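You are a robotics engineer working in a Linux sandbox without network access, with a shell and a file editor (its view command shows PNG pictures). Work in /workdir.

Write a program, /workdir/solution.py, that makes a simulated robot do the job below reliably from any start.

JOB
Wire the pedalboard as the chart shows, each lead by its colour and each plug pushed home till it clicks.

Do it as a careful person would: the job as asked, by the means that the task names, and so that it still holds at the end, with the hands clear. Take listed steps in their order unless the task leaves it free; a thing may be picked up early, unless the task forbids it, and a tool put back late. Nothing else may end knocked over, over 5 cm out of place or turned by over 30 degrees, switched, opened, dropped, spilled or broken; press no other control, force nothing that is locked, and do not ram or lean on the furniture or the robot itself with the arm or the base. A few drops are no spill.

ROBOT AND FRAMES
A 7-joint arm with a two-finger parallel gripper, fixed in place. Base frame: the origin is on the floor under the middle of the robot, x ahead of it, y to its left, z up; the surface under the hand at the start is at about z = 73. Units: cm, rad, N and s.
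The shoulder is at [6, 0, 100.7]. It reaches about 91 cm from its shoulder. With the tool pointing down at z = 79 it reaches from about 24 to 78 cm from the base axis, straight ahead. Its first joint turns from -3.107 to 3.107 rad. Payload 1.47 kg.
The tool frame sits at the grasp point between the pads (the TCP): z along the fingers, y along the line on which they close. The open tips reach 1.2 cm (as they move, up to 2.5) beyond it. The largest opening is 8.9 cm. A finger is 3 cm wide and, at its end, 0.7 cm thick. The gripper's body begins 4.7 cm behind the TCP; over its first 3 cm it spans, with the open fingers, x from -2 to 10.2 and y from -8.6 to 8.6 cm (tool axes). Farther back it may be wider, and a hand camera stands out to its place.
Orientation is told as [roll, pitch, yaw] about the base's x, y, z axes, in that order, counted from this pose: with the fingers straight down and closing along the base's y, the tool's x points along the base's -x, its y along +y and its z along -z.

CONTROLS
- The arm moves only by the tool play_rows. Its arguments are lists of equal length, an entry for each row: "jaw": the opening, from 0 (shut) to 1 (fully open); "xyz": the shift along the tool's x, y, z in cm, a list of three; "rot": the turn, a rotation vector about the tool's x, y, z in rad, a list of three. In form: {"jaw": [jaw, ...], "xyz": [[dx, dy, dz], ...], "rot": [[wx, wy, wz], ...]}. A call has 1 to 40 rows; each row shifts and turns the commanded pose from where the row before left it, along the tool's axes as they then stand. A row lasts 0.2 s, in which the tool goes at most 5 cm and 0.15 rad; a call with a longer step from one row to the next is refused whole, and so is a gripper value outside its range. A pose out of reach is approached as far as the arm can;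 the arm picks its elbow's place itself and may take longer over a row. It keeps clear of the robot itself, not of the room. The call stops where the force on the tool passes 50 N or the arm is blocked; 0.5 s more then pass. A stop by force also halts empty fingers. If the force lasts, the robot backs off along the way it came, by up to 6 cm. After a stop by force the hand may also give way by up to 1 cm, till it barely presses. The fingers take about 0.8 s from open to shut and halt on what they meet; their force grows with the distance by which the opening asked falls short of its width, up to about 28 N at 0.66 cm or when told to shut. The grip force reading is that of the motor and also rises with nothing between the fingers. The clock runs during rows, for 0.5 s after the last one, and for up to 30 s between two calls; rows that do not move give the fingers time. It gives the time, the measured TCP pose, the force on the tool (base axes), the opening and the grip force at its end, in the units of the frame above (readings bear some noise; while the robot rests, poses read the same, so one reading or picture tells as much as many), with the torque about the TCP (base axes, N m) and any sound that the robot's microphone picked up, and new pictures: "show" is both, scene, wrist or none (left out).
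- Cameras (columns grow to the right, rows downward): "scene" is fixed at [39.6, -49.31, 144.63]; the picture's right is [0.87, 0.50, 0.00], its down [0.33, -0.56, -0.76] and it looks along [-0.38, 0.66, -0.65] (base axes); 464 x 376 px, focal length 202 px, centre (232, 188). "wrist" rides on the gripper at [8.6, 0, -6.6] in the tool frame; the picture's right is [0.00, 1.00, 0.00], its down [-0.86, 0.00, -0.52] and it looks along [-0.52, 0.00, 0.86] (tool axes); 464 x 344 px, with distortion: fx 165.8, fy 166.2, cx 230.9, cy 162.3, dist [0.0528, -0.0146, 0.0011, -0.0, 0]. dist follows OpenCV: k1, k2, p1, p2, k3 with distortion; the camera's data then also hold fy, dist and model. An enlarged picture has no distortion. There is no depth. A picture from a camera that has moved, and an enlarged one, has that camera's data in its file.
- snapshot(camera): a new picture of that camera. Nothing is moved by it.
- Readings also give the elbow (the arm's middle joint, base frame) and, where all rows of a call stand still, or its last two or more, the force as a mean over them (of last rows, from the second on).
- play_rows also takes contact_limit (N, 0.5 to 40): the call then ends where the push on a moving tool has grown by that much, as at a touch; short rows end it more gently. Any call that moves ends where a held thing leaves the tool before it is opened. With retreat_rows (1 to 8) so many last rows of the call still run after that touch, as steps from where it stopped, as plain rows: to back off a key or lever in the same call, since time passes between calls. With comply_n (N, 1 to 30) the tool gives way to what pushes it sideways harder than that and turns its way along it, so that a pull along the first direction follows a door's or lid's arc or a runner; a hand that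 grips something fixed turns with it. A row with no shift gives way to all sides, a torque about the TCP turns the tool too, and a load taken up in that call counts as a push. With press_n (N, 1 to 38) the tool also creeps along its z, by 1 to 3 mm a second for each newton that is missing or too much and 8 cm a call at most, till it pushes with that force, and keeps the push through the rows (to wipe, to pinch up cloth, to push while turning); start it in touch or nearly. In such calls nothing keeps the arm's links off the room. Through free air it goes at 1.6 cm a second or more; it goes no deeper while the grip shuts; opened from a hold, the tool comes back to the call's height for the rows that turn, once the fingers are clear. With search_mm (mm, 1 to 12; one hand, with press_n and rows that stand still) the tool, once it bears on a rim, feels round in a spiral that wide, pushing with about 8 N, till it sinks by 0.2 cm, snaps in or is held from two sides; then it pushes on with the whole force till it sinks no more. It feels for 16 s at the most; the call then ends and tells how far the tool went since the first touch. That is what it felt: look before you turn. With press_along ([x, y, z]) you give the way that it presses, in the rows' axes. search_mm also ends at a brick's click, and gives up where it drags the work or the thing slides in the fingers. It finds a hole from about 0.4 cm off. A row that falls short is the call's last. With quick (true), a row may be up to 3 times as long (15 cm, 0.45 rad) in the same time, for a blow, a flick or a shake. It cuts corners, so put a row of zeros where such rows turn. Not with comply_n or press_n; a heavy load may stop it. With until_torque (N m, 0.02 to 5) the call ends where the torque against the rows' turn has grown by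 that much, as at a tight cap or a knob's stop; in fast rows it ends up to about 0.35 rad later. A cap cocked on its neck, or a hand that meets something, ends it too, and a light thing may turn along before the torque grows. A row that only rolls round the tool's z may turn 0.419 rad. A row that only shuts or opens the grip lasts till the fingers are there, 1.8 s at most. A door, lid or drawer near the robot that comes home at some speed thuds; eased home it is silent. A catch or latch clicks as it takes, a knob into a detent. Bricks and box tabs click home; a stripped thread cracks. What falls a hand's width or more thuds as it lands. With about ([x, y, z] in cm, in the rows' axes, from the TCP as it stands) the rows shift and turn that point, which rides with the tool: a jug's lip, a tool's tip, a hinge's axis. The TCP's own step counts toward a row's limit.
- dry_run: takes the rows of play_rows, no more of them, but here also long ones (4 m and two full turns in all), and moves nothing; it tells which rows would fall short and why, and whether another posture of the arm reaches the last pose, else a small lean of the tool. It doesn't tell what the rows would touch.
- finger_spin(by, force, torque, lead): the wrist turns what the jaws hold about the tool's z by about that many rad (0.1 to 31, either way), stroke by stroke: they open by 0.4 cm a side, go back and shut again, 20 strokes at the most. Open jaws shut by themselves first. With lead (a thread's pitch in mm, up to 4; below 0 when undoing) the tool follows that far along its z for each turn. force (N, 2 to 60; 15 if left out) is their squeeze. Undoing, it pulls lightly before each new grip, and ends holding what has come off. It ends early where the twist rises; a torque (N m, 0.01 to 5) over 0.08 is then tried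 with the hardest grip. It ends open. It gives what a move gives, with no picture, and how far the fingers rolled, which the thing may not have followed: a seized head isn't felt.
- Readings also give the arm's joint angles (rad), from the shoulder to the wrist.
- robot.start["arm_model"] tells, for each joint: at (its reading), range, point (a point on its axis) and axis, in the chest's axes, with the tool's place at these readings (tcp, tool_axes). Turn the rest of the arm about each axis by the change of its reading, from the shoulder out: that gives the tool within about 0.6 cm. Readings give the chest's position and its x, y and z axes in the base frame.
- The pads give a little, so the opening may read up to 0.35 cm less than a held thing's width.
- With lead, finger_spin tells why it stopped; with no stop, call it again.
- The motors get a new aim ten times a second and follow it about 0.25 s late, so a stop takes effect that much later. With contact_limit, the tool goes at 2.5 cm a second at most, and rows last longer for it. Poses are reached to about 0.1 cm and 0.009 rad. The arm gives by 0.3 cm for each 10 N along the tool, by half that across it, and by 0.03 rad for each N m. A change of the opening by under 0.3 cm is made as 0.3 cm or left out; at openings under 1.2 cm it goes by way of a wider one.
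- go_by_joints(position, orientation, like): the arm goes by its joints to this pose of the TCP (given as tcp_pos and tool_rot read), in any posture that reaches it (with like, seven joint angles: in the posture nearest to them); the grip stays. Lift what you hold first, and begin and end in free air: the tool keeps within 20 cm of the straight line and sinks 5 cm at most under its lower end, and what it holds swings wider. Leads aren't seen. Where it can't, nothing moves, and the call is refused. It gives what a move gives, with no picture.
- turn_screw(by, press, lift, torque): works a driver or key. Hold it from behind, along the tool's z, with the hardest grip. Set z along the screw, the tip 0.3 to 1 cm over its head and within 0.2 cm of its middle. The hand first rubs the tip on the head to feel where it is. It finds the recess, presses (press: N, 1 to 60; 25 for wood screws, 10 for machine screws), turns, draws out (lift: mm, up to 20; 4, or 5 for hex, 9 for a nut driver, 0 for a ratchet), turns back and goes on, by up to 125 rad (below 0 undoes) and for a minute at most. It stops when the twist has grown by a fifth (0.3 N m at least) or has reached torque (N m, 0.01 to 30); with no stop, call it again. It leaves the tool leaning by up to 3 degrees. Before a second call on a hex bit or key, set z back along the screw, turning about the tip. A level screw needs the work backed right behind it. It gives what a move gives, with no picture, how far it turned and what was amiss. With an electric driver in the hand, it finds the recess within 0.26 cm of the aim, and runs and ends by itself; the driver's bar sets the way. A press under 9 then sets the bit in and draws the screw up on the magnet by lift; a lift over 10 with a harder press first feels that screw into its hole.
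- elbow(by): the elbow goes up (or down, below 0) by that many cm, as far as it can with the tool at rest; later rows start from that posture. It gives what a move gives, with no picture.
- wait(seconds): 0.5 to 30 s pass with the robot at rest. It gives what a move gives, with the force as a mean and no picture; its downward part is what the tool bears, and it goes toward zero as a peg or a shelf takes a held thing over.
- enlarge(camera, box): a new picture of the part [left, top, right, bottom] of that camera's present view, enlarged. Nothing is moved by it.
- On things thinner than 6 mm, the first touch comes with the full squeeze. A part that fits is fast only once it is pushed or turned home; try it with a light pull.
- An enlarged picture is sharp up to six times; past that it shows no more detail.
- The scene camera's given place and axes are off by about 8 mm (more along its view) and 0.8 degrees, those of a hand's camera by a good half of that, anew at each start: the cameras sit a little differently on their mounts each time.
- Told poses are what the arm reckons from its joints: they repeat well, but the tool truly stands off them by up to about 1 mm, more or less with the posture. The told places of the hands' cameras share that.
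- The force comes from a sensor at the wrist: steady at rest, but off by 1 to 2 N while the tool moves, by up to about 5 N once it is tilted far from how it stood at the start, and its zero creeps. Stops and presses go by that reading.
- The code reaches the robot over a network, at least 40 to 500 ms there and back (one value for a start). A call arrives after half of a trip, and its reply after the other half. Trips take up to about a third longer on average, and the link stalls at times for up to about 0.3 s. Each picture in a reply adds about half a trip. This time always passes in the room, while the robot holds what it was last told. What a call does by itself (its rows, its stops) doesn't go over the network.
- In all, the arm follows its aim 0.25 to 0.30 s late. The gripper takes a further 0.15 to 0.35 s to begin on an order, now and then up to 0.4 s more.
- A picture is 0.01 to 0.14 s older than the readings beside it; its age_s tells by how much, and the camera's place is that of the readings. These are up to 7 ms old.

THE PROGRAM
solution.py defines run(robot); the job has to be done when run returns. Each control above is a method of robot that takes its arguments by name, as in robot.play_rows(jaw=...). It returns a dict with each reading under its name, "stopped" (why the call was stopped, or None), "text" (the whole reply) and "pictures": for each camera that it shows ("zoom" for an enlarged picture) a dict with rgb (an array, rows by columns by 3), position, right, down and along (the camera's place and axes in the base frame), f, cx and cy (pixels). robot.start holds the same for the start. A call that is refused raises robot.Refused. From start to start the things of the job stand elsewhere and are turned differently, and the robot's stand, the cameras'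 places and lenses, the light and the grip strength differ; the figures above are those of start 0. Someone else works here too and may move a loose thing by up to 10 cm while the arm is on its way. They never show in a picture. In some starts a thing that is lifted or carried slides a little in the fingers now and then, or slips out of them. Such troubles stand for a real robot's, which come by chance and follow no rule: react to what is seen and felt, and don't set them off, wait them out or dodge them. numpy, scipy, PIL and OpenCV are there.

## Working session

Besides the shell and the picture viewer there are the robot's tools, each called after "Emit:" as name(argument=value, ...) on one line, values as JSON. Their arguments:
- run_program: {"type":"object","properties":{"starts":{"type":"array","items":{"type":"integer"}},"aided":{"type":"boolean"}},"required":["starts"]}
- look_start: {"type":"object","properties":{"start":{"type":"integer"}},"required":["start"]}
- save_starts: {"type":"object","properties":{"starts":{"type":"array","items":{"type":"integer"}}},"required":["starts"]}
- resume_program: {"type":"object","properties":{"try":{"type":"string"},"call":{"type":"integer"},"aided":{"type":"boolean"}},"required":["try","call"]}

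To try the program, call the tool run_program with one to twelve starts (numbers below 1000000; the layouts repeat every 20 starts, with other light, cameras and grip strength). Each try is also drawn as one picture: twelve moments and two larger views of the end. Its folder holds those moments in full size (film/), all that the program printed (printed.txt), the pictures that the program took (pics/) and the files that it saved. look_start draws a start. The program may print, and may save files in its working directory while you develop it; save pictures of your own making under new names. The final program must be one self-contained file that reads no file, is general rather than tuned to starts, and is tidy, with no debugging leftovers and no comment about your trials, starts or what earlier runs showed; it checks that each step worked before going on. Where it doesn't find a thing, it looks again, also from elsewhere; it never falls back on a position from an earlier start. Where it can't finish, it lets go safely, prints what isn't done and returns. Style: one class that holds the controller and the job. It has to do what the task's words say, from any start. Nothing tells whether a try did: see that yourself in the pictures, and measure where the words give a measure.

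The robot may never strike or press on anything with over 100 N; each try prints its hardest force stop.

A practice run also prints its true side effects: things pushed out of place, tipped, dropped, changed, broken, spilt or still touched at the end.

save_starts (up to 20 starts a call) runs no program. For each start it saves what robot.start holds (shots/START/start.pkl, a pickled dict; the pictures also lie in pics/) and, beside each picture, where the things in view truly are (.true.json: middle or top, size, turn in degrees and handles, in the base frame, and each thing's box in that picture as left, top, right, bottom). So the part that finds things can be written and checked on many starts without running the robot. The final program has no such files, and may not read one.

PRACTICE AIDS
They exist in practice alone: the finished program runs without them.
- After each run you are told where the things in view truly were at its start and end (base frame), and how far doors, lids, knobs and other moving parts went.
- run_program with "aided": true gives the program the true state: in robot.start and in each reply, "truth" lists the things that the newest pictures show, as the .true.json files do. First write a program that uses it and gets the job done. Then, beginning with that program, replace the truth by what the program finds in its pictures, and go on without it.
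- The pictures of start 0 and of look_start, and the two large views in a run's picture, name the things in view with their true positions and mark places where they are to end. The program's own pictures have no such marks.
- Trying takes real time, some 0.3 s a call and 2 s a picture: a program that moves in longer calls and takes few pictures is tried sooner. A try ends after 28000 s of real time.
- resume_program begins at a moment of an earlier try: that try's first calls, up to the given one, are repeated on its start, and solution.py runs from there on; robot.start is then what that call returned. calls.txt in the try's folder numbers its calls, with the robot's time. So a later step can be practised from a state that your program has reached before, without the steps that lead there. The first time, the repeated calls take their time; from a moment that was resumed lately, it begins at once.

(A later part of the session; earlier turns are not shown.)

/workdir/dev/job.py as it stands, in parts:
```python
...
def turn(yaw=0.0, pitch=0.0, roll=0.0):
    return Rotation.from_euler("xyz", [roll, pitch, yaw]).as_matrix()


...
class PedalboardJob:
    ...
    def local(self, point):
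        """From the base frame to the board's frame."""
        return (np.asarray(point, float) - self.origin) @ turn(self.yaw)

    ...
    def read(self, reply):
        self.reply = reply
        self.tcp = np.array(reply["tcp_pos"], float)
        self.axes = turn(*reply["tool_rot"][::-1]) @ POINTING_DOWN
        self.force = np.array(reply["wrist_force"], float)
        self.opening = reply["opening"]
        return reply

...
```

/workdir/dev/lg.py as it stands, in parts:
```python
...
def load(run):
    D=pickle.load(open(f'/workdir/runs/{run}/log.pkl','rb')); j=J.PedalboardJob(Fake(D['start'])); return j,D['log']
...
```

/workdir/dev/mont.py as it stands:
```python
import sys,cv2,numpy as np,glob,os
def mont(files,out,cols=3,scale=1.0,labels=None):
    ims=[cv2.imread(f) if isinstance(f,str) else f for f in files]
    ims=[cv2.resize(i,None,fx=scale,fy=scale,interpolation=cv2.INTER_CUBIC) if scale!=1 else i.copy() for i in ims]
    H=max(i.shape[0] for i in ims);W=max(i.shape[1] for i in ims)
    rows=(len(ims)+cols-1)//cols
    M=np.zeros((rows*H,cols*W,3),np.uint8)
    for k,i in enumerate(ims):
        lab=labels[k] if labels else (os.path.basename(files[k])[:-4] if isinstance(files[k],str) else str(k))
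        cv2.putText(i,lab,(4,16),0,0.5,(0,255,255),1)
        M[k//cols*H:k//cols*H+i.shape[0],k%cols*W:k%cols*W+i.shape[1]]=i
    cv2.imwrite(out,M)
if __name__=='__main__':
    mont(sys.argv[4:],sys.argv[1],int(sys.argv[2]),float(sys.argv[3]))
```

```bash
cd /workdir/dev && cat hooks.py exp2.py build.sh lg.py sh.py t9.py
```

```text
# ---- development wrapper (not part of the final program)
import pickle, time, sys, traceback, functools
class Spy:
    """Records every call and reply."""
    def __init__(s, robot):
        s._r=robot; s.start=robot.start; s.Refused=robot.Refused; s.log=[]; s.job=None; s.n=0; s.truth={}
    def __getattr__(s, name):
        f=getattr(s._r,name)
        def call(**k):
            s.n+=1
            fr=sys._getframe(1); stack=[]
            while fr and len(stack)<8:
                stack.append(fr.f_code.co_name); fr=fr.f_back
            r=f(**k); j=s.job
            s.log.append(dict(n=s.n,name=name,args=k,reply=r,stack=stack,origin=j.origin.copy(),yaw=j.yaw,mount=j.mount.copy(),tcp=j.tcp,axes=j.axes,note=dict(getattr(j,'_note',{}))))
            if r.get('stopped') and 'as much as was asked' not in r['stopped'] or r.get('heard') not in (None,'snap') or 'out of reach' in r['text']: print(f'   [{s.n}] t={r.get("time")} {stack[1:4]} heard={r.get("heard")} stopped={(r.get("stopped") or "")[:110]}')
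            return r
        return call
    def save(s):
        pickle.dump(dict(start=s.start,log=s.log),open('log.pkl','wb'))
np.set_printoptions(precision=2,suppress=True,linewidth=220)
class Dev(PedalboardJob):
    def tr(s,colour,near):
        for e in s.robot.log[::-1]:
            T=e['reply'].get('truth')
            if T:
                c=[s.local(t['centre']) for t in T if t['name'].startswith(colour) and 'plug' in t['name']]
                return min([near-x for x in c],key=np.linalg.norm) if c else None
    def t(s): return f"[{s.robot.n} t={s.reply['time']:.0f}]"
    def calibrate(s,sg):
        r=super().calibrate(sg); print(s.t(),'board',r,s.origin,round(s.yaw,4),s.mount.round(3).tolist()); return r
    def survey(s,*a,**k):
        super().survey(*a,**k); print(s.t(),'survey',' '.join(f"{l.colour[0]}{p.centre[:2].round(1)}h{p.heading:.1f}" for l in s.leads for p in l.loose))
    def close_look(s,*a):
        s._fits=()
        try: return super().close_look(*a)
        finally:
            if s._fits:
                f,g=s._fits; k=f.lead.kind; print(s.t(),'fit',f.lead.colour,f.centre[:2],f"h{f.heading:.2f} s{f.score:.2f} | dz{g.centre[2]-f.centre[2]:.2f} p{g.pitch:.2f} s{g.score:.2f}",'err',s.tr(f.lead.colour,f.centre+axis_of(f)*(k.pin-.8)/2))
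    def take(s,p):
        g=s.plan_grip(p)
        try: return super().take(p)
        finally: print(s.t(),f'  take roll {g.roll} gap {g.gap:.2f} open {s.opening}',s.local(s.tcp)-g.position,'j7',s.reply['joint angles'][6])
    def can_follow(s,p):
        r=super().can_follow(p)
        if not r or s.robot.n<60: print('  dry',r,s._dry['text'][:300].replace('\n',' / '))
        return r
    def set_down(s,l,n): print(s.t(),'  set down',n); return super().set_down(l,n)
    def look_in_hand(s):
        held=s.held.centre; s._note={'held':held.copy(),'colour':s.held.colour}
        v=super().look_in_hand(); s._note={}
        k=s.held.kind; c=s.local(s.tcp+s.axes@(held-[(k.pin-.8)/2,0,0])); e=s.tr(s.held.colour,c)
        if c[2]>-2 or (e is not None and np.linalg.norm(e)>.25): print(s.t(),'  in hand',held,'at',c,'err',e,'open',s.opening,'q',np.round(s.reply['joint angles'],1)[[0,2,6]])
        return v
    def push_home(s,so):
        n=s.robot.n; r=super().push_home(so); print(s.t(),'  push',so,r,f'{s._push[0]:.2f}',*s._push[1:],'max',max(np.linalg.norm(e['reply']['wrist_force']) for e in s.robot.log[n:] if e['name']=='play_rows').round(1)); return r
def run(robot):
    import contextlib,io
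    spy=Spy(robot); j=Dev(spy); spy.job=j
    with open('dev.txt','w') as f, contextlib.redirect_stdout(f):
        try: j.run()
        finally: spy.save()
    T=open('dev.txt').read().split('\n')
    print('left',[(l.colour,l.free) for l in j.leads if l.free],[t[:60] for t in T if ' lead: ' in t])
#!/bin/sh
cd /workdir; cat dev/job.py dev/hooks.py dev/${1:-exp2}.py > solution.py; python3 -m py_compile solution.py && echo built
import pickle,sys,numpy as np,cv2,importlib
sys.path.insert(0,'/workdir/dev')
from mont import mont
import job as J
class Fake:
    def __init__(s,start): s.start=start
def load(run):
    D=pickle.load(open(f'/workdir/runs/{run}/log.pkl','rb')); j=J.PedalboardJob(Fake(D['start'])); return j,D['log']
def pics(L): return [e for e in L if e['reply'].get('pictures')]
def setup(j,e,final=None):
    s=final or e
    j.origin,j.yaw,j.mount=s['origin'],s['yaw'],s['mount']; j.tcp,j.axes=e['tcp'],e['axes']
    (name,p),=list(e['reply']['pictures'].items())[:1]
    return j.view(p,name!='scene')
def bgr(x): return np.clip(x,0,255).astype(np.uint8)[...,::-1] if x.ndim==3 else cv2.cvtColor(np.clip(x*255,0,255).astype(np.uint8),cv2.COLOR_GRAY2BGR)
def show(run,lo=0,hi=99999,cols=5,scale=0.8,out='/workdir/dev/a.png',want=None):
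    j,L=load(run); P=[e for e in pics(L) if lo<=e['n']<=hi and (want is None or set(want)&set(e['stack']))]
    mont([bgr(list(e['reply']['pictures'].values())[0]['rgb']) for e in P],out,cols,scale,[f"{e['n']} {[s for s in e['stack'] if s not in ('enlarge','snapshot','<listcomp>')][0]}" for e in P])
if __name__=='__main__':
    a=sys.argv; show(a[1],int(a[2]) if len(a)>2 else 0,int(a[3]) if len(a)>3 else 99999,int(a[4]) if len(a)>4 else 5,float(a[5]) if len(a)>5 else 0.8,want=a[6].split(',') if len(a)>6 else None)
from lg import *
# python3 sh.py cols scale run:n,n,n run:lo-hi
ims=[];lab=[]
for a in sys.argv[3:]:
    r,ns=a.split(':'); j,L=load(r); P=pics(L)
    for t in ns.split(','):
        lo,hi=(map(int,t.split('-')) if '-' in t else (int(t),int(t)))
        if hi==0: lo=hi=P[-1]['n']
        for e in P:
            if lo<=e['n']<=hi: ims.append(bgr(list(e['reply']['pictures'].values())[0]['rgb'])); lab.append(f"{r[4:]} {e['n']}")
mont(ims,'/workdir/dev/a.png',int(sys.argv[1]),float(sys.argv[2]),lab)
from lg import *
from scipy.ndimage import gaussian_filter1d
np.set_printoptions(precision=2,suppress=True,linewidth=200)
im=np.full((900,1300,3),255,np.uint8); cols=['white','red','blue','purple','yellow']
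res=[]
for r in sys.argv[1:]:
    j,L=load(r)
    for i,e in enumerate(L):
        if 'look_in_hand' not in e['stack']: continue
        v=setup(j,e); held=e['note']['held']; col=e['note']['colour']; k=J.JACK if col in('red','blue') else J.POWER
        s=np.arange(-3.2,3.2,.02)
        g=J.plane(j.tcp+j.axes@held,j.axes[:,1],-j.axes[:,0],np.linspace(-.12,.12,5),s)
        pr=j.sample(v,g).mean(1); c=j.local(j.tcp+j.axes@held); pre=c[2]>-2
        X=(s+3.2)*100+650*pre; Y=cols.index(col)*180+175-(np.log(pr.sum(1)+30)-3.6)*60
        cv2.polylines(im,[np.c_[X,Y].astype(np.int32)],False,tuple(int(x) for x in np.random.randint(0,200,3)),1)
        for q in (-k.length/2,k.length/2): cv2.line(im,(int((q+3.2)*100+650*pre),cols.index(col)*180),(int((q+3.2)*100+650*pre),cols.index(col)*180+180),(0,0,255),1)
        if pre:
            so=np.argmin(abs(J.SOCKETS[:,1]-c[1]))
            R=j.ring_maps(v,(0.41 if k is J.JACK else .36,),half_width=1.3,half_height=1.3,middle=J.SOCKETS[so,1],cell=0.03)
            sc,at=J.peak(R.maps[0]); yz=R.corner+R.cell*at-J.SOCKETS[so,1:]
            sn=[x for x in L[i:i+16] if x['reply'].get('heard')]
            seat=j.local(np.array(sn[0]['reply']['tcp_pos'])+j.axes@held)-J.SOCKETS[so]+[k.length/2,0,0] if sn else np.zeros(3)*np.nan
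            F=np.array(sn[0]['reply']['wrist_force'])@J.turn(j.yaw) if sn else np.zeros(3)
            print(r[4:],so,f'{sc:.2f}',yz,'seat',seat,'F',F)
cv2.imwrite('a.png',im)
```

```bash
cd /workdir/dev && sed -n 305,515p job.py
```

```text
        grid = self.place(plane(np.zeros(3), [0, 1, 0], UP, columns, rows))
        grey = self.sample(view, grid, view.rgb.min(2))
        reach = int(0.56 / cell)
        distance = np.hypot(*np.mgrid[-reach:reach + 1, -reach:reach + 1]) * cell
        inside = self.shows(view, grid).astype(np.uint8)
        whole = cv2.erode(inside, np.ones((2 * reach + 1,) * 2, np.uint8), borderValue=0)
        grey += np.indices(grey.shape).sum(0) % 2 * 4
        maps = [np.pad(cv2.matchTemplate(grey, np.exp(-((distance - radius) / 0.055) ** 2).astype(np.float32),
                                         cv2.TM_CCOEFF_NORMED), reach) * whole for radius in radii]
        return Record(maps=maps, corner=np.array([columns[0], rows[0]]), cell=cell)

    def find_rings(self, view, slack):
        """The sockets that a view shows, each with its pixel. All may be off together by the slack."""
        rings = self.ring_maps(view, (0.36, 0.41), half_height=slack + 0.9, half_width=20.0 + slack)
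        reach, windows = int(slack / rings.cell) + 5, []
        for socket, jack in zip(SOCKETS, TAKES_JACK):
            column, row = np.round((socket[1:] - rings.corner) / rings.cell).astype(int)
            window = rings.maps[jack][row - reach:row + reach + 1, column - reach:column + reach + 1]
            windows.append((window, rings.corner + rings.cell * np.array([column - reach, row - reach])))
        together = sum(cv2.dilate(np.maximum(window - 0.35, 0), np.ones((7, 7), np.uint8)) for window, _ in windows)
        common = np.round(peak(cv2.GaussianBlur(together, (0, 0), 2.0))[1]).astype(int)
        low, found = np.maximum(common - 10, 0), {}
        for index, (window, corner) in enumerate(windows):
            score, at = peak(window[low[1]:common[1] + 11, low[0]:common[0] + 11])
            if score > 0.6:
                found[index] = self.project(view, self.place([0.0, *(corner + rings.cell * (low + at))]))
        return found

    def fit_board(self, sightings, with_mount):
        """Fit the board's pose, and the camera's seat on the hand if asked, to the rings seen in some views."""
        sightings = [(view, list(found), np.array(list(found.values()))) for view, found in sightings if found]
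        height = USUAL_SOCKET_HEIGHT if with_mount else self.origin[2]

        def misfit(x):
            mount, errors = (x[4:10] if with_mount else self.mount), x[10:].reshape(-1, 3)
            parts = [x[4:7] / 0.6, x[7:10] / 0.012, errors.ravel() / 0.05, [(x[2] - height) / (3.0 if with_mount else 0.05)]]
            for (view, indices, pixels), error in zip(sightings, errors):
                points = x[:3] + error + SOCKETS[indices] @ turn(x[3]).T
                parts.append((self.project(view, points, mount) - pixels).ravel() / 0.6)
            return np.concatenate(parts)

        first = np.r_[self.origin, self.yaw, self.mount, np.zeros(3 * len(sightings))]
        fit = least_squares(misfit, first, loss="soft_l1", f_scale=2.0, x_scale="jac")
        self.origin, self.yaw = fit.x[:3], fit.x[3]
        if with_mount:
            self.mount = fit.x[4:10]
        return np.sqrt(np.mean(fit.fun ** 2))

    def lock_on_board(self):
        """From a rough pose of the board to a close one, by its row of rings; gives the views' sightings."""
        self.put_camera([-18.0, 0.0, 13.0], pitch=-0.35)
        views = [self.enlarge(self.place([[0, 0, -4], [0, sign * 22, -4], [0, sign * 22, 4]])) for sign in (1, -1)]
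        shifts, yaws = np.arange(-4.0, 4.0, 0.25), np.arange(-0.14, 0.14, 0.01)
        grid = np.stack(np.meshgrid(shifts, shifts, np.arange(-2.0, 2.1, 0.4)), -1).reshape(-1, 3)
        points = np.array([grid[:, None] + SOCKETS @ turn(yaw).T for yaw in yaws], np.float32)
        seen = np.zeros(points.shape[:-1], np.float32)
        for view in views:
            rings = self.ring_maps(view, (0.31, 0.36, 0.41, 0.47), half_width=27.0, half_height=5.0, cell=0.05)
            score = cv2.dilate(ramp(np.max(rings.maps, 0), 0.6, 0.2), np.ones((13, 13), np.uint8))
            score = cv2.GaussianBlur(score, (0, 0), 5.0)
            eye = self.local(self.camera(view)[0])
            on_front = eye[1:] + (points - eye)[..., 1:] * (eye[0] / (eye[0] - points[..., :1]))
            cells = np.clip(np.round((on_front - rings.corner) / rings.cell).astype(int), 0, np.array(score.shape[::-1]) - 1)
            seen = np.maximum(seen, score[cells[..., 1], cells[..., 0]])
        k, best = np.unravel_index(seen.sum(-1).argmax(), seen.shape[:-1])
        self.origin, self.yaw = self.place(grid[best]), self.yaw + yaws[k]
        return [(view, self.find_rings(view, 0.6)) for view in views]

    def calibrate(self, sightings):
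        """Look at the sockets with the hand turned several ways, to learn how the camera sits on it."""
        side = np.sign(self.reply["joint angles"][6]) or 1
        for point, heading, pitch, roll in (([-13.0, 0.0, 15.0], 0.0, 0.3, 0.0),
                                            ([-15.0, -4 * side, 14.0], 0.3 * side, -0.2, 0.4),
                                            ([-15.0, -4 * side, 14.0], 0.3 * side, -0.2, -0.4),
                                            ([-12.0, -12 * side, 14.0], 1.3 * side, 0.0, 0.0),
                                            ([-12.0, 12 * side, 14.0], -1.3 * side, 0.0, 0.0),
                                            ([-18.0, 0.0, 9.0], -0.3 * side, -0.6, 0.0)):
            self.put_camera(point, heading, pitch, roll)
            view = self.enlarge(self.place([[0, y, z] for y in (-9, 9) for z in (-1, 1)]))
            sightings.append((view, self.find_rings(view, 1.1)))
            error = self.fit_board(sightings, with_mount=True)
        return error < 2.0 and sum(len(found) >= 2 for _, found in sightings) >= 6

    def look_round(self):
        """Pictures from high up, of one part of the room after another."""
        start = self.robot.start
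        yield [self.view(picture, name == "wrist") for name, picture in start["pictures"].items()]
        for azimuth in (0.8, 0.0, -0.8, 0.8, 1.6):
            self.yaw = azimuth
            self.travel(turn(azimuth) @ [42.0, 0.0, start["tcp_pos"][2]], 0.6, 1)
            yield [self.snapshot(), self.snapshot("scene")]

    def find_board(self):
        for views in self.look_round():
            for _ in range(2):
                if not self.guess_board(views):
                    break
                self.put_camera([-17.0, 0.0, 35.0])
                before, views = self.origin, [self.snapshot()]
                if self.guess_board(views) and np.linalg.norm(self.origin - before) < 6.0:
                    sightings = self.lock_on_board()
                    if len({index for _, found in sightings for index in found}) >= 10 and self.calibrate(sightings):
                        return
        raise Trouble("the pedalboard was not found")

    # ------------------------------------------------------------------ the chart

    def chart_wiring(self, view):
        """The sockets that the chart joins, by colour; None if it is not made out."""
        grid = plane(CHART_FOOT, [0, -1, 0], CHART_SLOPE, np.arange(-23.0, 23.0, 0.1), np.arange(6.0, 30.0, 0.1))
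        sheet = self.sample(view, self.place(grid))
        sheet *= 220 / np.percentile(sheet.reshape(-1, 3), 80, axis=0)
        ink = {colour: hue_map(sheet, *hue) for colour, hue in LEAD_HUES.items()}
        wiring = {}
        for number, box in enumerate(BOXES):
            block = hue_map(sheet, *BOX_HUES[box]) if box in BOX_HUES else ramp(-sheet.max(2), -95, 30)
            score, at = peak(cv2.blur(block, (96, 94), borderType=cv2.BORDER_CONSTANT))
            column, row = np.round(at).astype(int)
            if score < 0.4 or row < 60 or not 40 < column < sheet.shape[1] - 40:
                return None
            for i in range(3):
                stub = np.s_[row - 58:row - 53, column + 29 * i - 38:column + 29 * i - 19]
                widths = {colour: seen[stub].mean(0).sum() for colour, seen in ink.items()}
                colour, shade = max(widths, key=widths.get), sheet[stub].mean((0, 2))
                if widths[colour] > 2.0:
                    wiring.setdefault(colour, []).append(3 * number + i)
                elif shade.min() < 0.87 * shade.max():
                    wiring.setdefault("white", []).append(3 * number + i)
        in_pairs = all(len(ends) == 2 and TAKES_JACK[ends[0]] == TAKES_JACK[ends[1]] for ends in wiring.values())
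        return wiring if wiring and in_pairs else None

    def read_chart(self):
        corners = [CHART_FOOT + [0, y, 0] + up * CHART_SLOPE for y in (-23, 23) for up in (3, 31)]
        for point, pitch in (([-5, 0, 33], -0.55), ([-2, 3, 35], -0.45), ([-8, -3, 30], -0.6)):
            self.put_camera(point, pitch=pitch)
            wiring = self.chart_wiring(self.enlarge(self.place(corners)))
            if wiring:
                self.leads = [Record(colour=colour, kind=JACK if TAKES_JACK[ends[0]] else POWER, free=ends,
                                     plugged=[], loose=[]) for colour, ends in wiring.items()]
                return
        raise Trouble("the chart could not be read")

    # ------------------------------------------------------------------ finding plugs

    def paint(self, view):
        """Give a view a map for each lead's colour and one for black, with the mat taken as grey."""
        mat = self.place(plane(UP * MAT_Z, [1, 0, 0], [0, 1, 0], np.arange(-19.0, -1.0, 0.5), np.arange(-40.0, 40.0, 0.5)))
        seen = self.sample(view, mat)[self.shows(view, mat)]
        if len(seen) > 50:
            brightness = seen.sum(1)
            self.grey = np.median(seen[brightness > np.percentile(brightness, 40)], 0)
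        rgb = view.rgb * (120 / self.grey).astype(np.float32)
        eye, axes = self.camera(view)
        per_cm = view.focal[0] * -axes[2, 2] / (eye[2] - self.origin[2] - MAT_Z)
        small = cv2.resize(rgb.max(2), None, fx=4 / per_cm, fy=4 / per_cm, interpolation=cv2.INTER_AREA)
        ground = cv2.medianBlur(np.clip(small, 0, 255).astype(np.uint8), 17)
        ground = np.clip(cv2.resize(ground, rgb.shape[1::-1]), 70, 170).astype(np.float32)
        view.maps = {colour: hue_map(rgb, *hue) for colour, hue in LEAD_HUES.items()}
        view.maps["white"] = ramp(rgb.min(2) / ground, 1.2, 0.3) * ramp(rgb.min(2) / (rgb.max(2) + 1), 0.72, 0.1)
        view.maps["black"] = ramp(-rgb.max(2) / ground, -0.55, 0.3)
        return view

    def spot_plugs(self, view, lead, middle, reach):
        """The loose plugs of a lead that a view shows near a point, taken as lying on the mat; the best come first."""
        kind, cell = lead.kind, 0.1
        xs = np.arange(max(middle[0] - reach, -25.0), min(middle[0] + reach, 12.0), cell)
        ys = np.arange(middle[1] - reach, middle[1] + reach, cell)
        grid = plane(UP * (MAT_Z + kind.radius), [1, 0, 0], [0, 1, 0], xs, ys)
        colour, black = (self.sample(view, self.place(grid), view.maps[name]) for name in (lead.colour, "black"))
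        near = plane(np.zeros(3), [1, 0, 0], [0, 1, 0], *[np.arange(-32, 33) * cell] * 2)
        headings, scores, end = np.radians(np.arange(0, 360, 10)), [], kind.length / 2
        for heading in headings:
            along, across, _ = np.moveaxis(near @ turn(heading), -1, 0)

            def zone(first, last, inner, outer):
                inside = (along > first) & (along < last) & (np.abs(across) >= inner) & (np.abs(across) < outer)
                return (inside / inside.sum()).astype(np.float32)

            boot = zone(-end - 0.7, -end - 0.25, 0, 0.22)
            shape = (zone(0.15 - end, end - 0.15, 0, kind.radius - 0.1) + 0.15 * zone(-end - 1.6, -end - 1.0, 0, 0.15)
                     - 0.6 * zone(-end, end, kind.radius + 0.2, kind.radius + 0.5)
                     - 0.2 * zone(end + 0.3, end + 0.8, 0, kind.radius) - 0.3 * boot)
            scores.append(cv2.filter2D(colour, -1, shape) + 0.3 * cv2.filter2D(black, -1, boot))
        best, which = np.max(scores, 0), np.argmax(scores, 0)
        best[(grid[..., 0] > -0.5) & (np.abs(grid[..., 1]) < 22.5)] = 0
        eye, plugs = self.local(self.camera(view)[0]), []
        for socket in lead.plugged:
            seated = SOCKETS[socket] - [end, 0, 0]
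            behind = eye + (seated - eye) * (eye[2] - grid[0, 0, 2]) / (eye[2] - seated[2])
            best[np.linalg.norm(grid - behind, axis=-1) < 1.8] = 0
        while len(plugs) < len(lead.free) and best.max() > 0.8:
            at = np.unravel_index(best.argmax(), best.shape)
            plugs.append(Record(lead=lead, centre=grid[at], heading=wrap(headings[which[at]]), pitch=0.0, view=view))
            best[np.linalg.norm(grid - grid[at], axis=-1) < 1.3] = 0
        return plugs

    def outline_match(self, view, kind, colour, centre, axis):
        """How well the outline of a plug's body in this pose (base frame) lies on an edge of its colour."""
        to_eye = self.camera(view)[0] - centre
        side = np.cross(axis, to_eye)
        side /= np.linalg.norm(side)
        points, outward = [], []
        for sign in (1, -1):
            end_on_show = sign * (axis @ to_eye) > kind.length / 2
            radius = STEM_RADIUS if end_on_show else kind.radius - 0.09
            angles = np.linspace(-0.22, 0.22, 7)[:, None] / radius
            points += [sign * kind.length / 2 * axis + radius * (np.sin(angles) * side + np.cos(angles) * np.cross(side, axis)),
                       np.linspace(-0.38, 0.4, 9)[:, None] * kind.length * axis + sign * kind.radius * side]
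            outward += [sign * axis] * 7 + [sign * side] * 9
        points, outward = np.concatenate(points), np.array(outward)
        steps = np.array([-0.22, -0.13, -0.05, 0.05, 0.13, 0.22])
```

```bash
cd /workdir && ls runs | tail -12; cat runs/010_start1/dev.txt; ls runs/010_start1
```

```text
007_start7
007_start9
008_start18
008_start7
009_start18
009_start7
010_start0
010_start1
010_start11
010_start2
010_start7
010_start8
[24 t=37] board True [35.27 49.43 78.84] 0.7836 [-0.023, -0.034, 0.516, -0.004, -0.001, 0.003]
[35 t=63] survey y[-13.5  22.7]h-1.6 y[-17.3  22.7]h-1.6 r[-5.6 18.9]h1.4 r[-9.4 18.9]h1.6 w[-17.3   7.4]h1.6 w[-13.5   7.4]h1.6 p[-13.4 -19.7]h1.6 p[-17.2 -19.7]h1.6 b[ -5.4 -20.2]h1.6 b[ -9.2 -20.2]h1.6
[41 t=80] fit white [-17.27   7.3 ] h1.59 s0.90 | dz0.06 p-0.04 s0.92 err [-0.08  0.03  0.09]
[44 t=86]   take roll 0.0 gap 1.39 open 1.09 [-0.    0.01  0.01] j7 2.077
  dry True every row is in reach
[49 t=94]   in hand [-0.59 -0.    2.06] at [-3.62  5.5   0.03] err [-0.01  0.11 -0.03] open 1.09 q [ 2.  -0.9  3. ]
[55 t=103]   push 4 True 0.60 [ 0.06  0.01 -0.  ] [-9.12 -1.93  3.4 ] max 15.5
[66 t=126] fit white [-12.3    8.16] h2.25 s0.94 | dz0.01 p-0.05 s0.95 err [-0.17  0.08  0.09]
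[69 t=132]   take roll -0.12 gap 0.40 open 1.09 [-0.07 -0.    0.  ] j7 1.335
[74 t=141]   in hand [-0.56 -0.    2.24] at [-3.46 -5.32 -0.03] err [0.07 0.11 0.  ] open 1.09 q [ 1.6 -0.7  3. ]
[80 t=150]   push 7 True 0.60 [ 0.16  0.07 -0.01] [-10.4    0.76   4.3 ] max 16.8
[90 t=170] fit red [-9.29 19.08] h-1.57 s0.91 | dz0.12 p-0.00 s0.94 err [-0.14  0.01  0.01]
[93 t=175]   take roll 0.0 gap 1.16 open 1.35 [-0.02  0.    0.  ] j7 -1.031
[98 t=184]   in hand [-0.21  0.    1.93] at [-4.94 12.84 -0.04] err [0.03 0.03 0.  ] open 1.35 q [ 1.2  0.  -2.6]
[108 t=198]   push 2 True 0.60 [0.18 0.06 0.  ] [-8.56  0.76  3.  ] max 12.1
[117 t=209] fit red [-6.07 18.12] h0.27 s0.88 | dz0.18 p-0.01 s0.95 err [-0.03  0.08  0.01]
[120 t=215]   take roll 0.0 gap 0.84 open 1.39 [-0.06 -0.06 -0.04] j7 -2.779
[125 t=223]   in hand [-0.27  0.    1.89] at [-4.98 -2.3   0.01] err [ 0.04  0.09 -0.05] open 1.39 q [ 1.1 -0.  -2.9]
[135 t=238]   push 6 True 0.60 [ 0.14  0.08 -0.03] [-9.34  0.97  2.7 ] max 16.5
[145 t=256] fit blue [ -9.2  -20.09] h1.57 s0.91 | dz0.16 p-0.02 s0.95 err [-0.04  0.03  0.01]
[148 t=262]   take roll 0.0 gap 1.16 open 1.35 [-0.   -0.02  0.02] j7 1.388
[153 t=270]   in hand [-0.22 -0.    1.95] at [-4.85 -8.26 -0.  ] err [-0.05  0.14  0.03] open 1.35 q [ 1.6 -0.7  3. ]
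[162 t=283]   push 8 True 0.35 [ 0.04  0.05 -0.03] [-8.06  1.82  3.5 ] max 14.2
[173 t=303] fit blue [ -7.38 -16.27] h-0.71 s0.90 | dz0.13 p0.01 s0.95 err [ 0.01 -0.03  0.01]
[176 t=309]   take roll 0.0 gap 1.00 open 1.45 [ 0.01  0.02 -0.04] j7 -2.443
[181 t=316]   in hand [-0.2  -0.    1.89] at [ -4.86 -12.91   0.01] err [ 0.07  0.02 -0.05] open 1.39 q [ 0.6  0.2 -3. ]
[191 t=330]   push 9 True 0.60 [ 0.24  0.07 -0.03] [-8.2   1.12  0.5 ] max 15.4
[201 t=347] fit purple [-13.39 -19.72] h1.58 s0.95 | dz0.14 p-0.04 s0.98 err [-0.06  0.01  0.09]
[204 t=352]   take roll 0.0 gap 1.45 open 1.06 [-0.03 -0.    0.  ] j7 1.438
[209 t=361]   in hand [-0.61 -0.    2.05] at [ -3.43 -15.94  -0.02] err [-0.06  0.1   0.02] open 1.09 q [ 0.9 -0.2  3. ]
[215 t=369]   push 10 True 0.60 [0.21 0.04 0.04] [-10.25   0.9    4.3 ] max 15.8
[224 t=382] fit purple [-17.55 -19.64] h1.53 s0.96 | dz0.11 p-0.04 s0.99 err [-0.04  0.04 -0.01]
[227 t=388]   take roll 0.0 gap 5.86 open 1.12 [-0.   -0.   -0.04] j7 1.363
[232 t=397]   in hand [-0.61 -0.    2.01] at [-3.51  2.32 -0.04] err [-0.04  0.05  0.  ] open 1.12 q [ 1.9 -0.9  3. ]
[238 t=405]   push 5 True 0.60 [ 0.16  0.03 -0.04] [-11.17  -0.87   4.5 ] max 16.5
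[248 t=425] fit yellow [-13.52  22.69] h-1.57 s0.93 | dz0.08 p0.00 s0.95 err [-0.11 -0.01  0.09]
[251 t=431]   take roll 0.0 gap 1.43 open 1.06 [-0.01  0.06 -0.02] j7 -0.878
[256 t=439]   in hand [-0.66  0.    2.03] at [-3.46 15.91 -0.01] err [0.04 0.06 0.03] open 1.06 q [ 1.2  0.1 -2.6]
[262 t=447]   push 1 True 0.60 [0.21 0.08 0.03] [-8.98 -2.07  4.1 ] max 14.3
[272 t=462] fit yellow [-18.    21.34] h-2.82 s0.95 | dz0.06 p0.01 s0.98 err [-0.08  0.04  0.09]
[275 t=468]   take roll 0.0 gap 2.99 open 1.06 [-0.04 -0.02 -0.03] j7 0.445
[280 t=478]   in hand [-0.56 -0.    2.02] at [-3.46  8.31 -0.08] err [0.02 0.09 0.06] open 1.09 q [ 0.9  0.3 -2.6]
[286 t=486]   push 3 True 0.60 [0.26 0.06 0.04] [-8.98 -1.08  3.1 ] max 13.8
calls.txt
dev.txt
film
film.png
log.pkl
pics
printed.txt
solution.py
```

View /workdir/runs/010_start1/film.png

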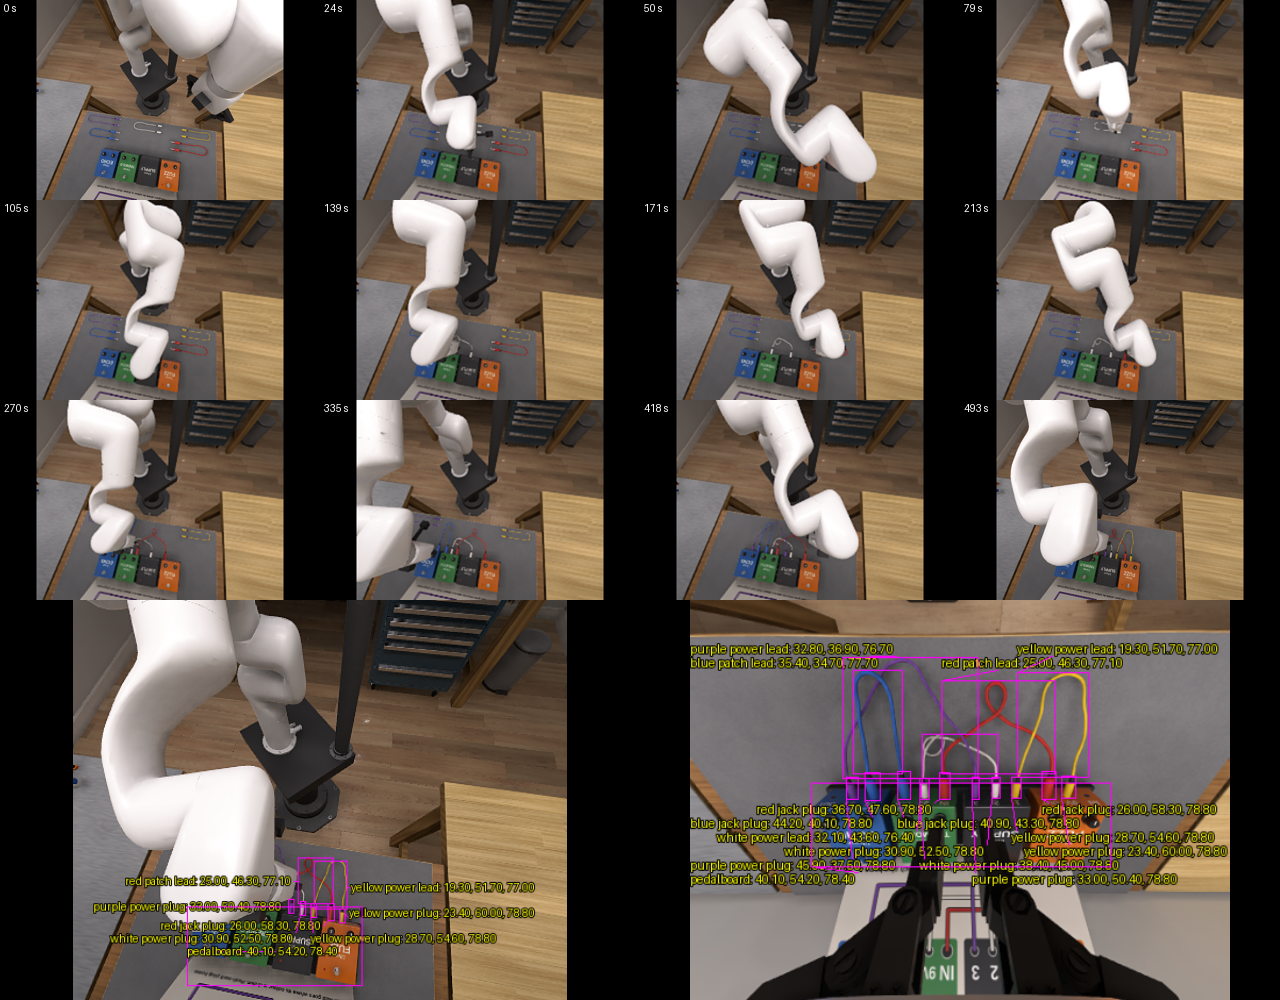

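```bash
cd /workdir/dev && python3 sh.py 3 1.0 010_start1:0 010_start8:0 010_start11:0 010_start0:0 010_start2:0 010_start7:0
```

```text
(no output)
```

View /workdir/dev/a.png

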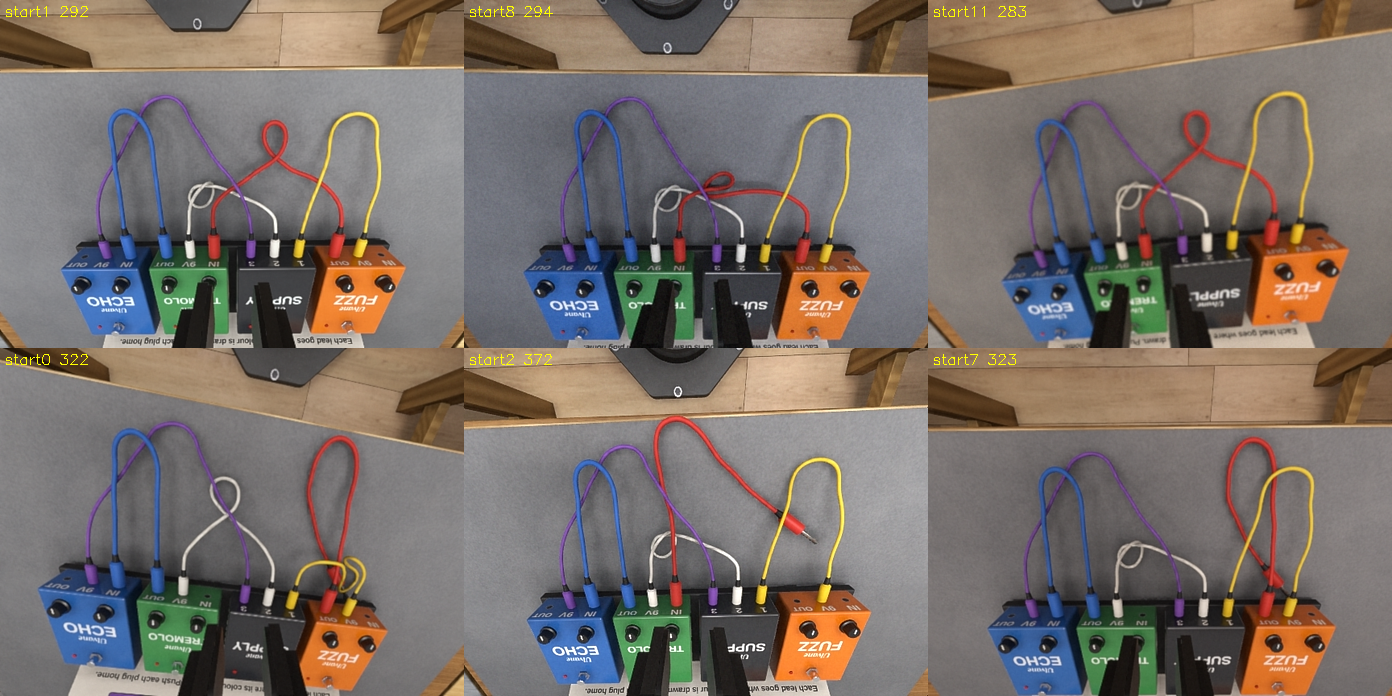

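```bash
cd /workdir/dev && cat > t10.py <<'E'
from lg import *
np.set_printoptions(precision=2,suppress=True,linewidth=200)
im=np.full((600,1300,3),255,np.uint8)
for r in sys.argv[1:]:
    j,L=load(r); held=None; cur=[]
    for i,e in enumerate(L):
        if e['note'].get('held') is not None: held=e['note']['held']; k=J.JACK if e['note']['colour'] in('red','blue') else J.POWER
        if 'push_home' in e['stack']:
            j.origin,j.yaw=e['origin'],e['yaw']; j.read(e['reply'])
            c=j.local(j.tcp+j.axes@held); cur.append((c[0]+k.length/2,-(j.force@J.turn(j.yaw))[0],bool(e['reply'].get('heard'))))
        elif cur:
            a=np.array(cur); a[:,1]-=a[1,1]; X=(a[:,0]+3.6)*150+(650 if k is J.POWER else 0); Y=550-a[:,1]*25
            cv2.polylines(im,[np.c_[X,Y].astype(np.int32)],False,tuple(int(x) for x in np.random.randint(0,200,3)),1)
            for x,y,h in zip(X,Y,a[:,2]): cv2.circle(im,(int(x),int(y)),3 if h else 1,(0,0,255) if h else (0,0,0),-1)
            cur=[]
for o in (0,650):
    for d in (-3,-2,-1,-.5,0): cv2.line(im,(int((d+3.6)*150+o),0),(int((d+3.6)*150+o),600),(200,200,200)); cv2.putText(im,str(d),(int((d+3.6)*150+o),590),0,.5,(0,0,0))
for f in (0,5,10,15,20): cv2.line(im,(0,550-25*f),(1300,550-25*f),(200,200,200)); cv2.putText(im,str(f),(0,550-25*f),0,.5,(0,0,0))
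cv2.imwrite('a.png',im)
E
python3 t10.py 010_start0 010_start1 010_start2 010_start7 010_start8 010_start11
```

```text
(no output)
```

View /workdir/dev/a.png

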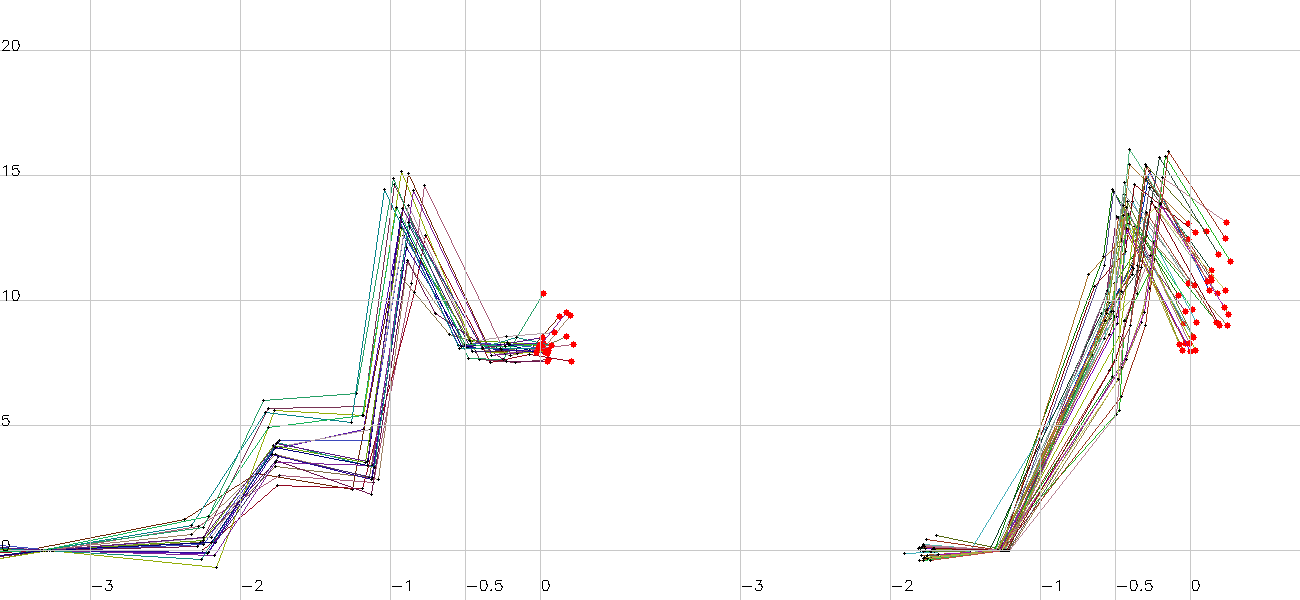

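```bash
cd /workdir/dev && python3 sh.py 3 1.0 010_start1:45,49,94,98,121,125
```

```text
(no output)
```

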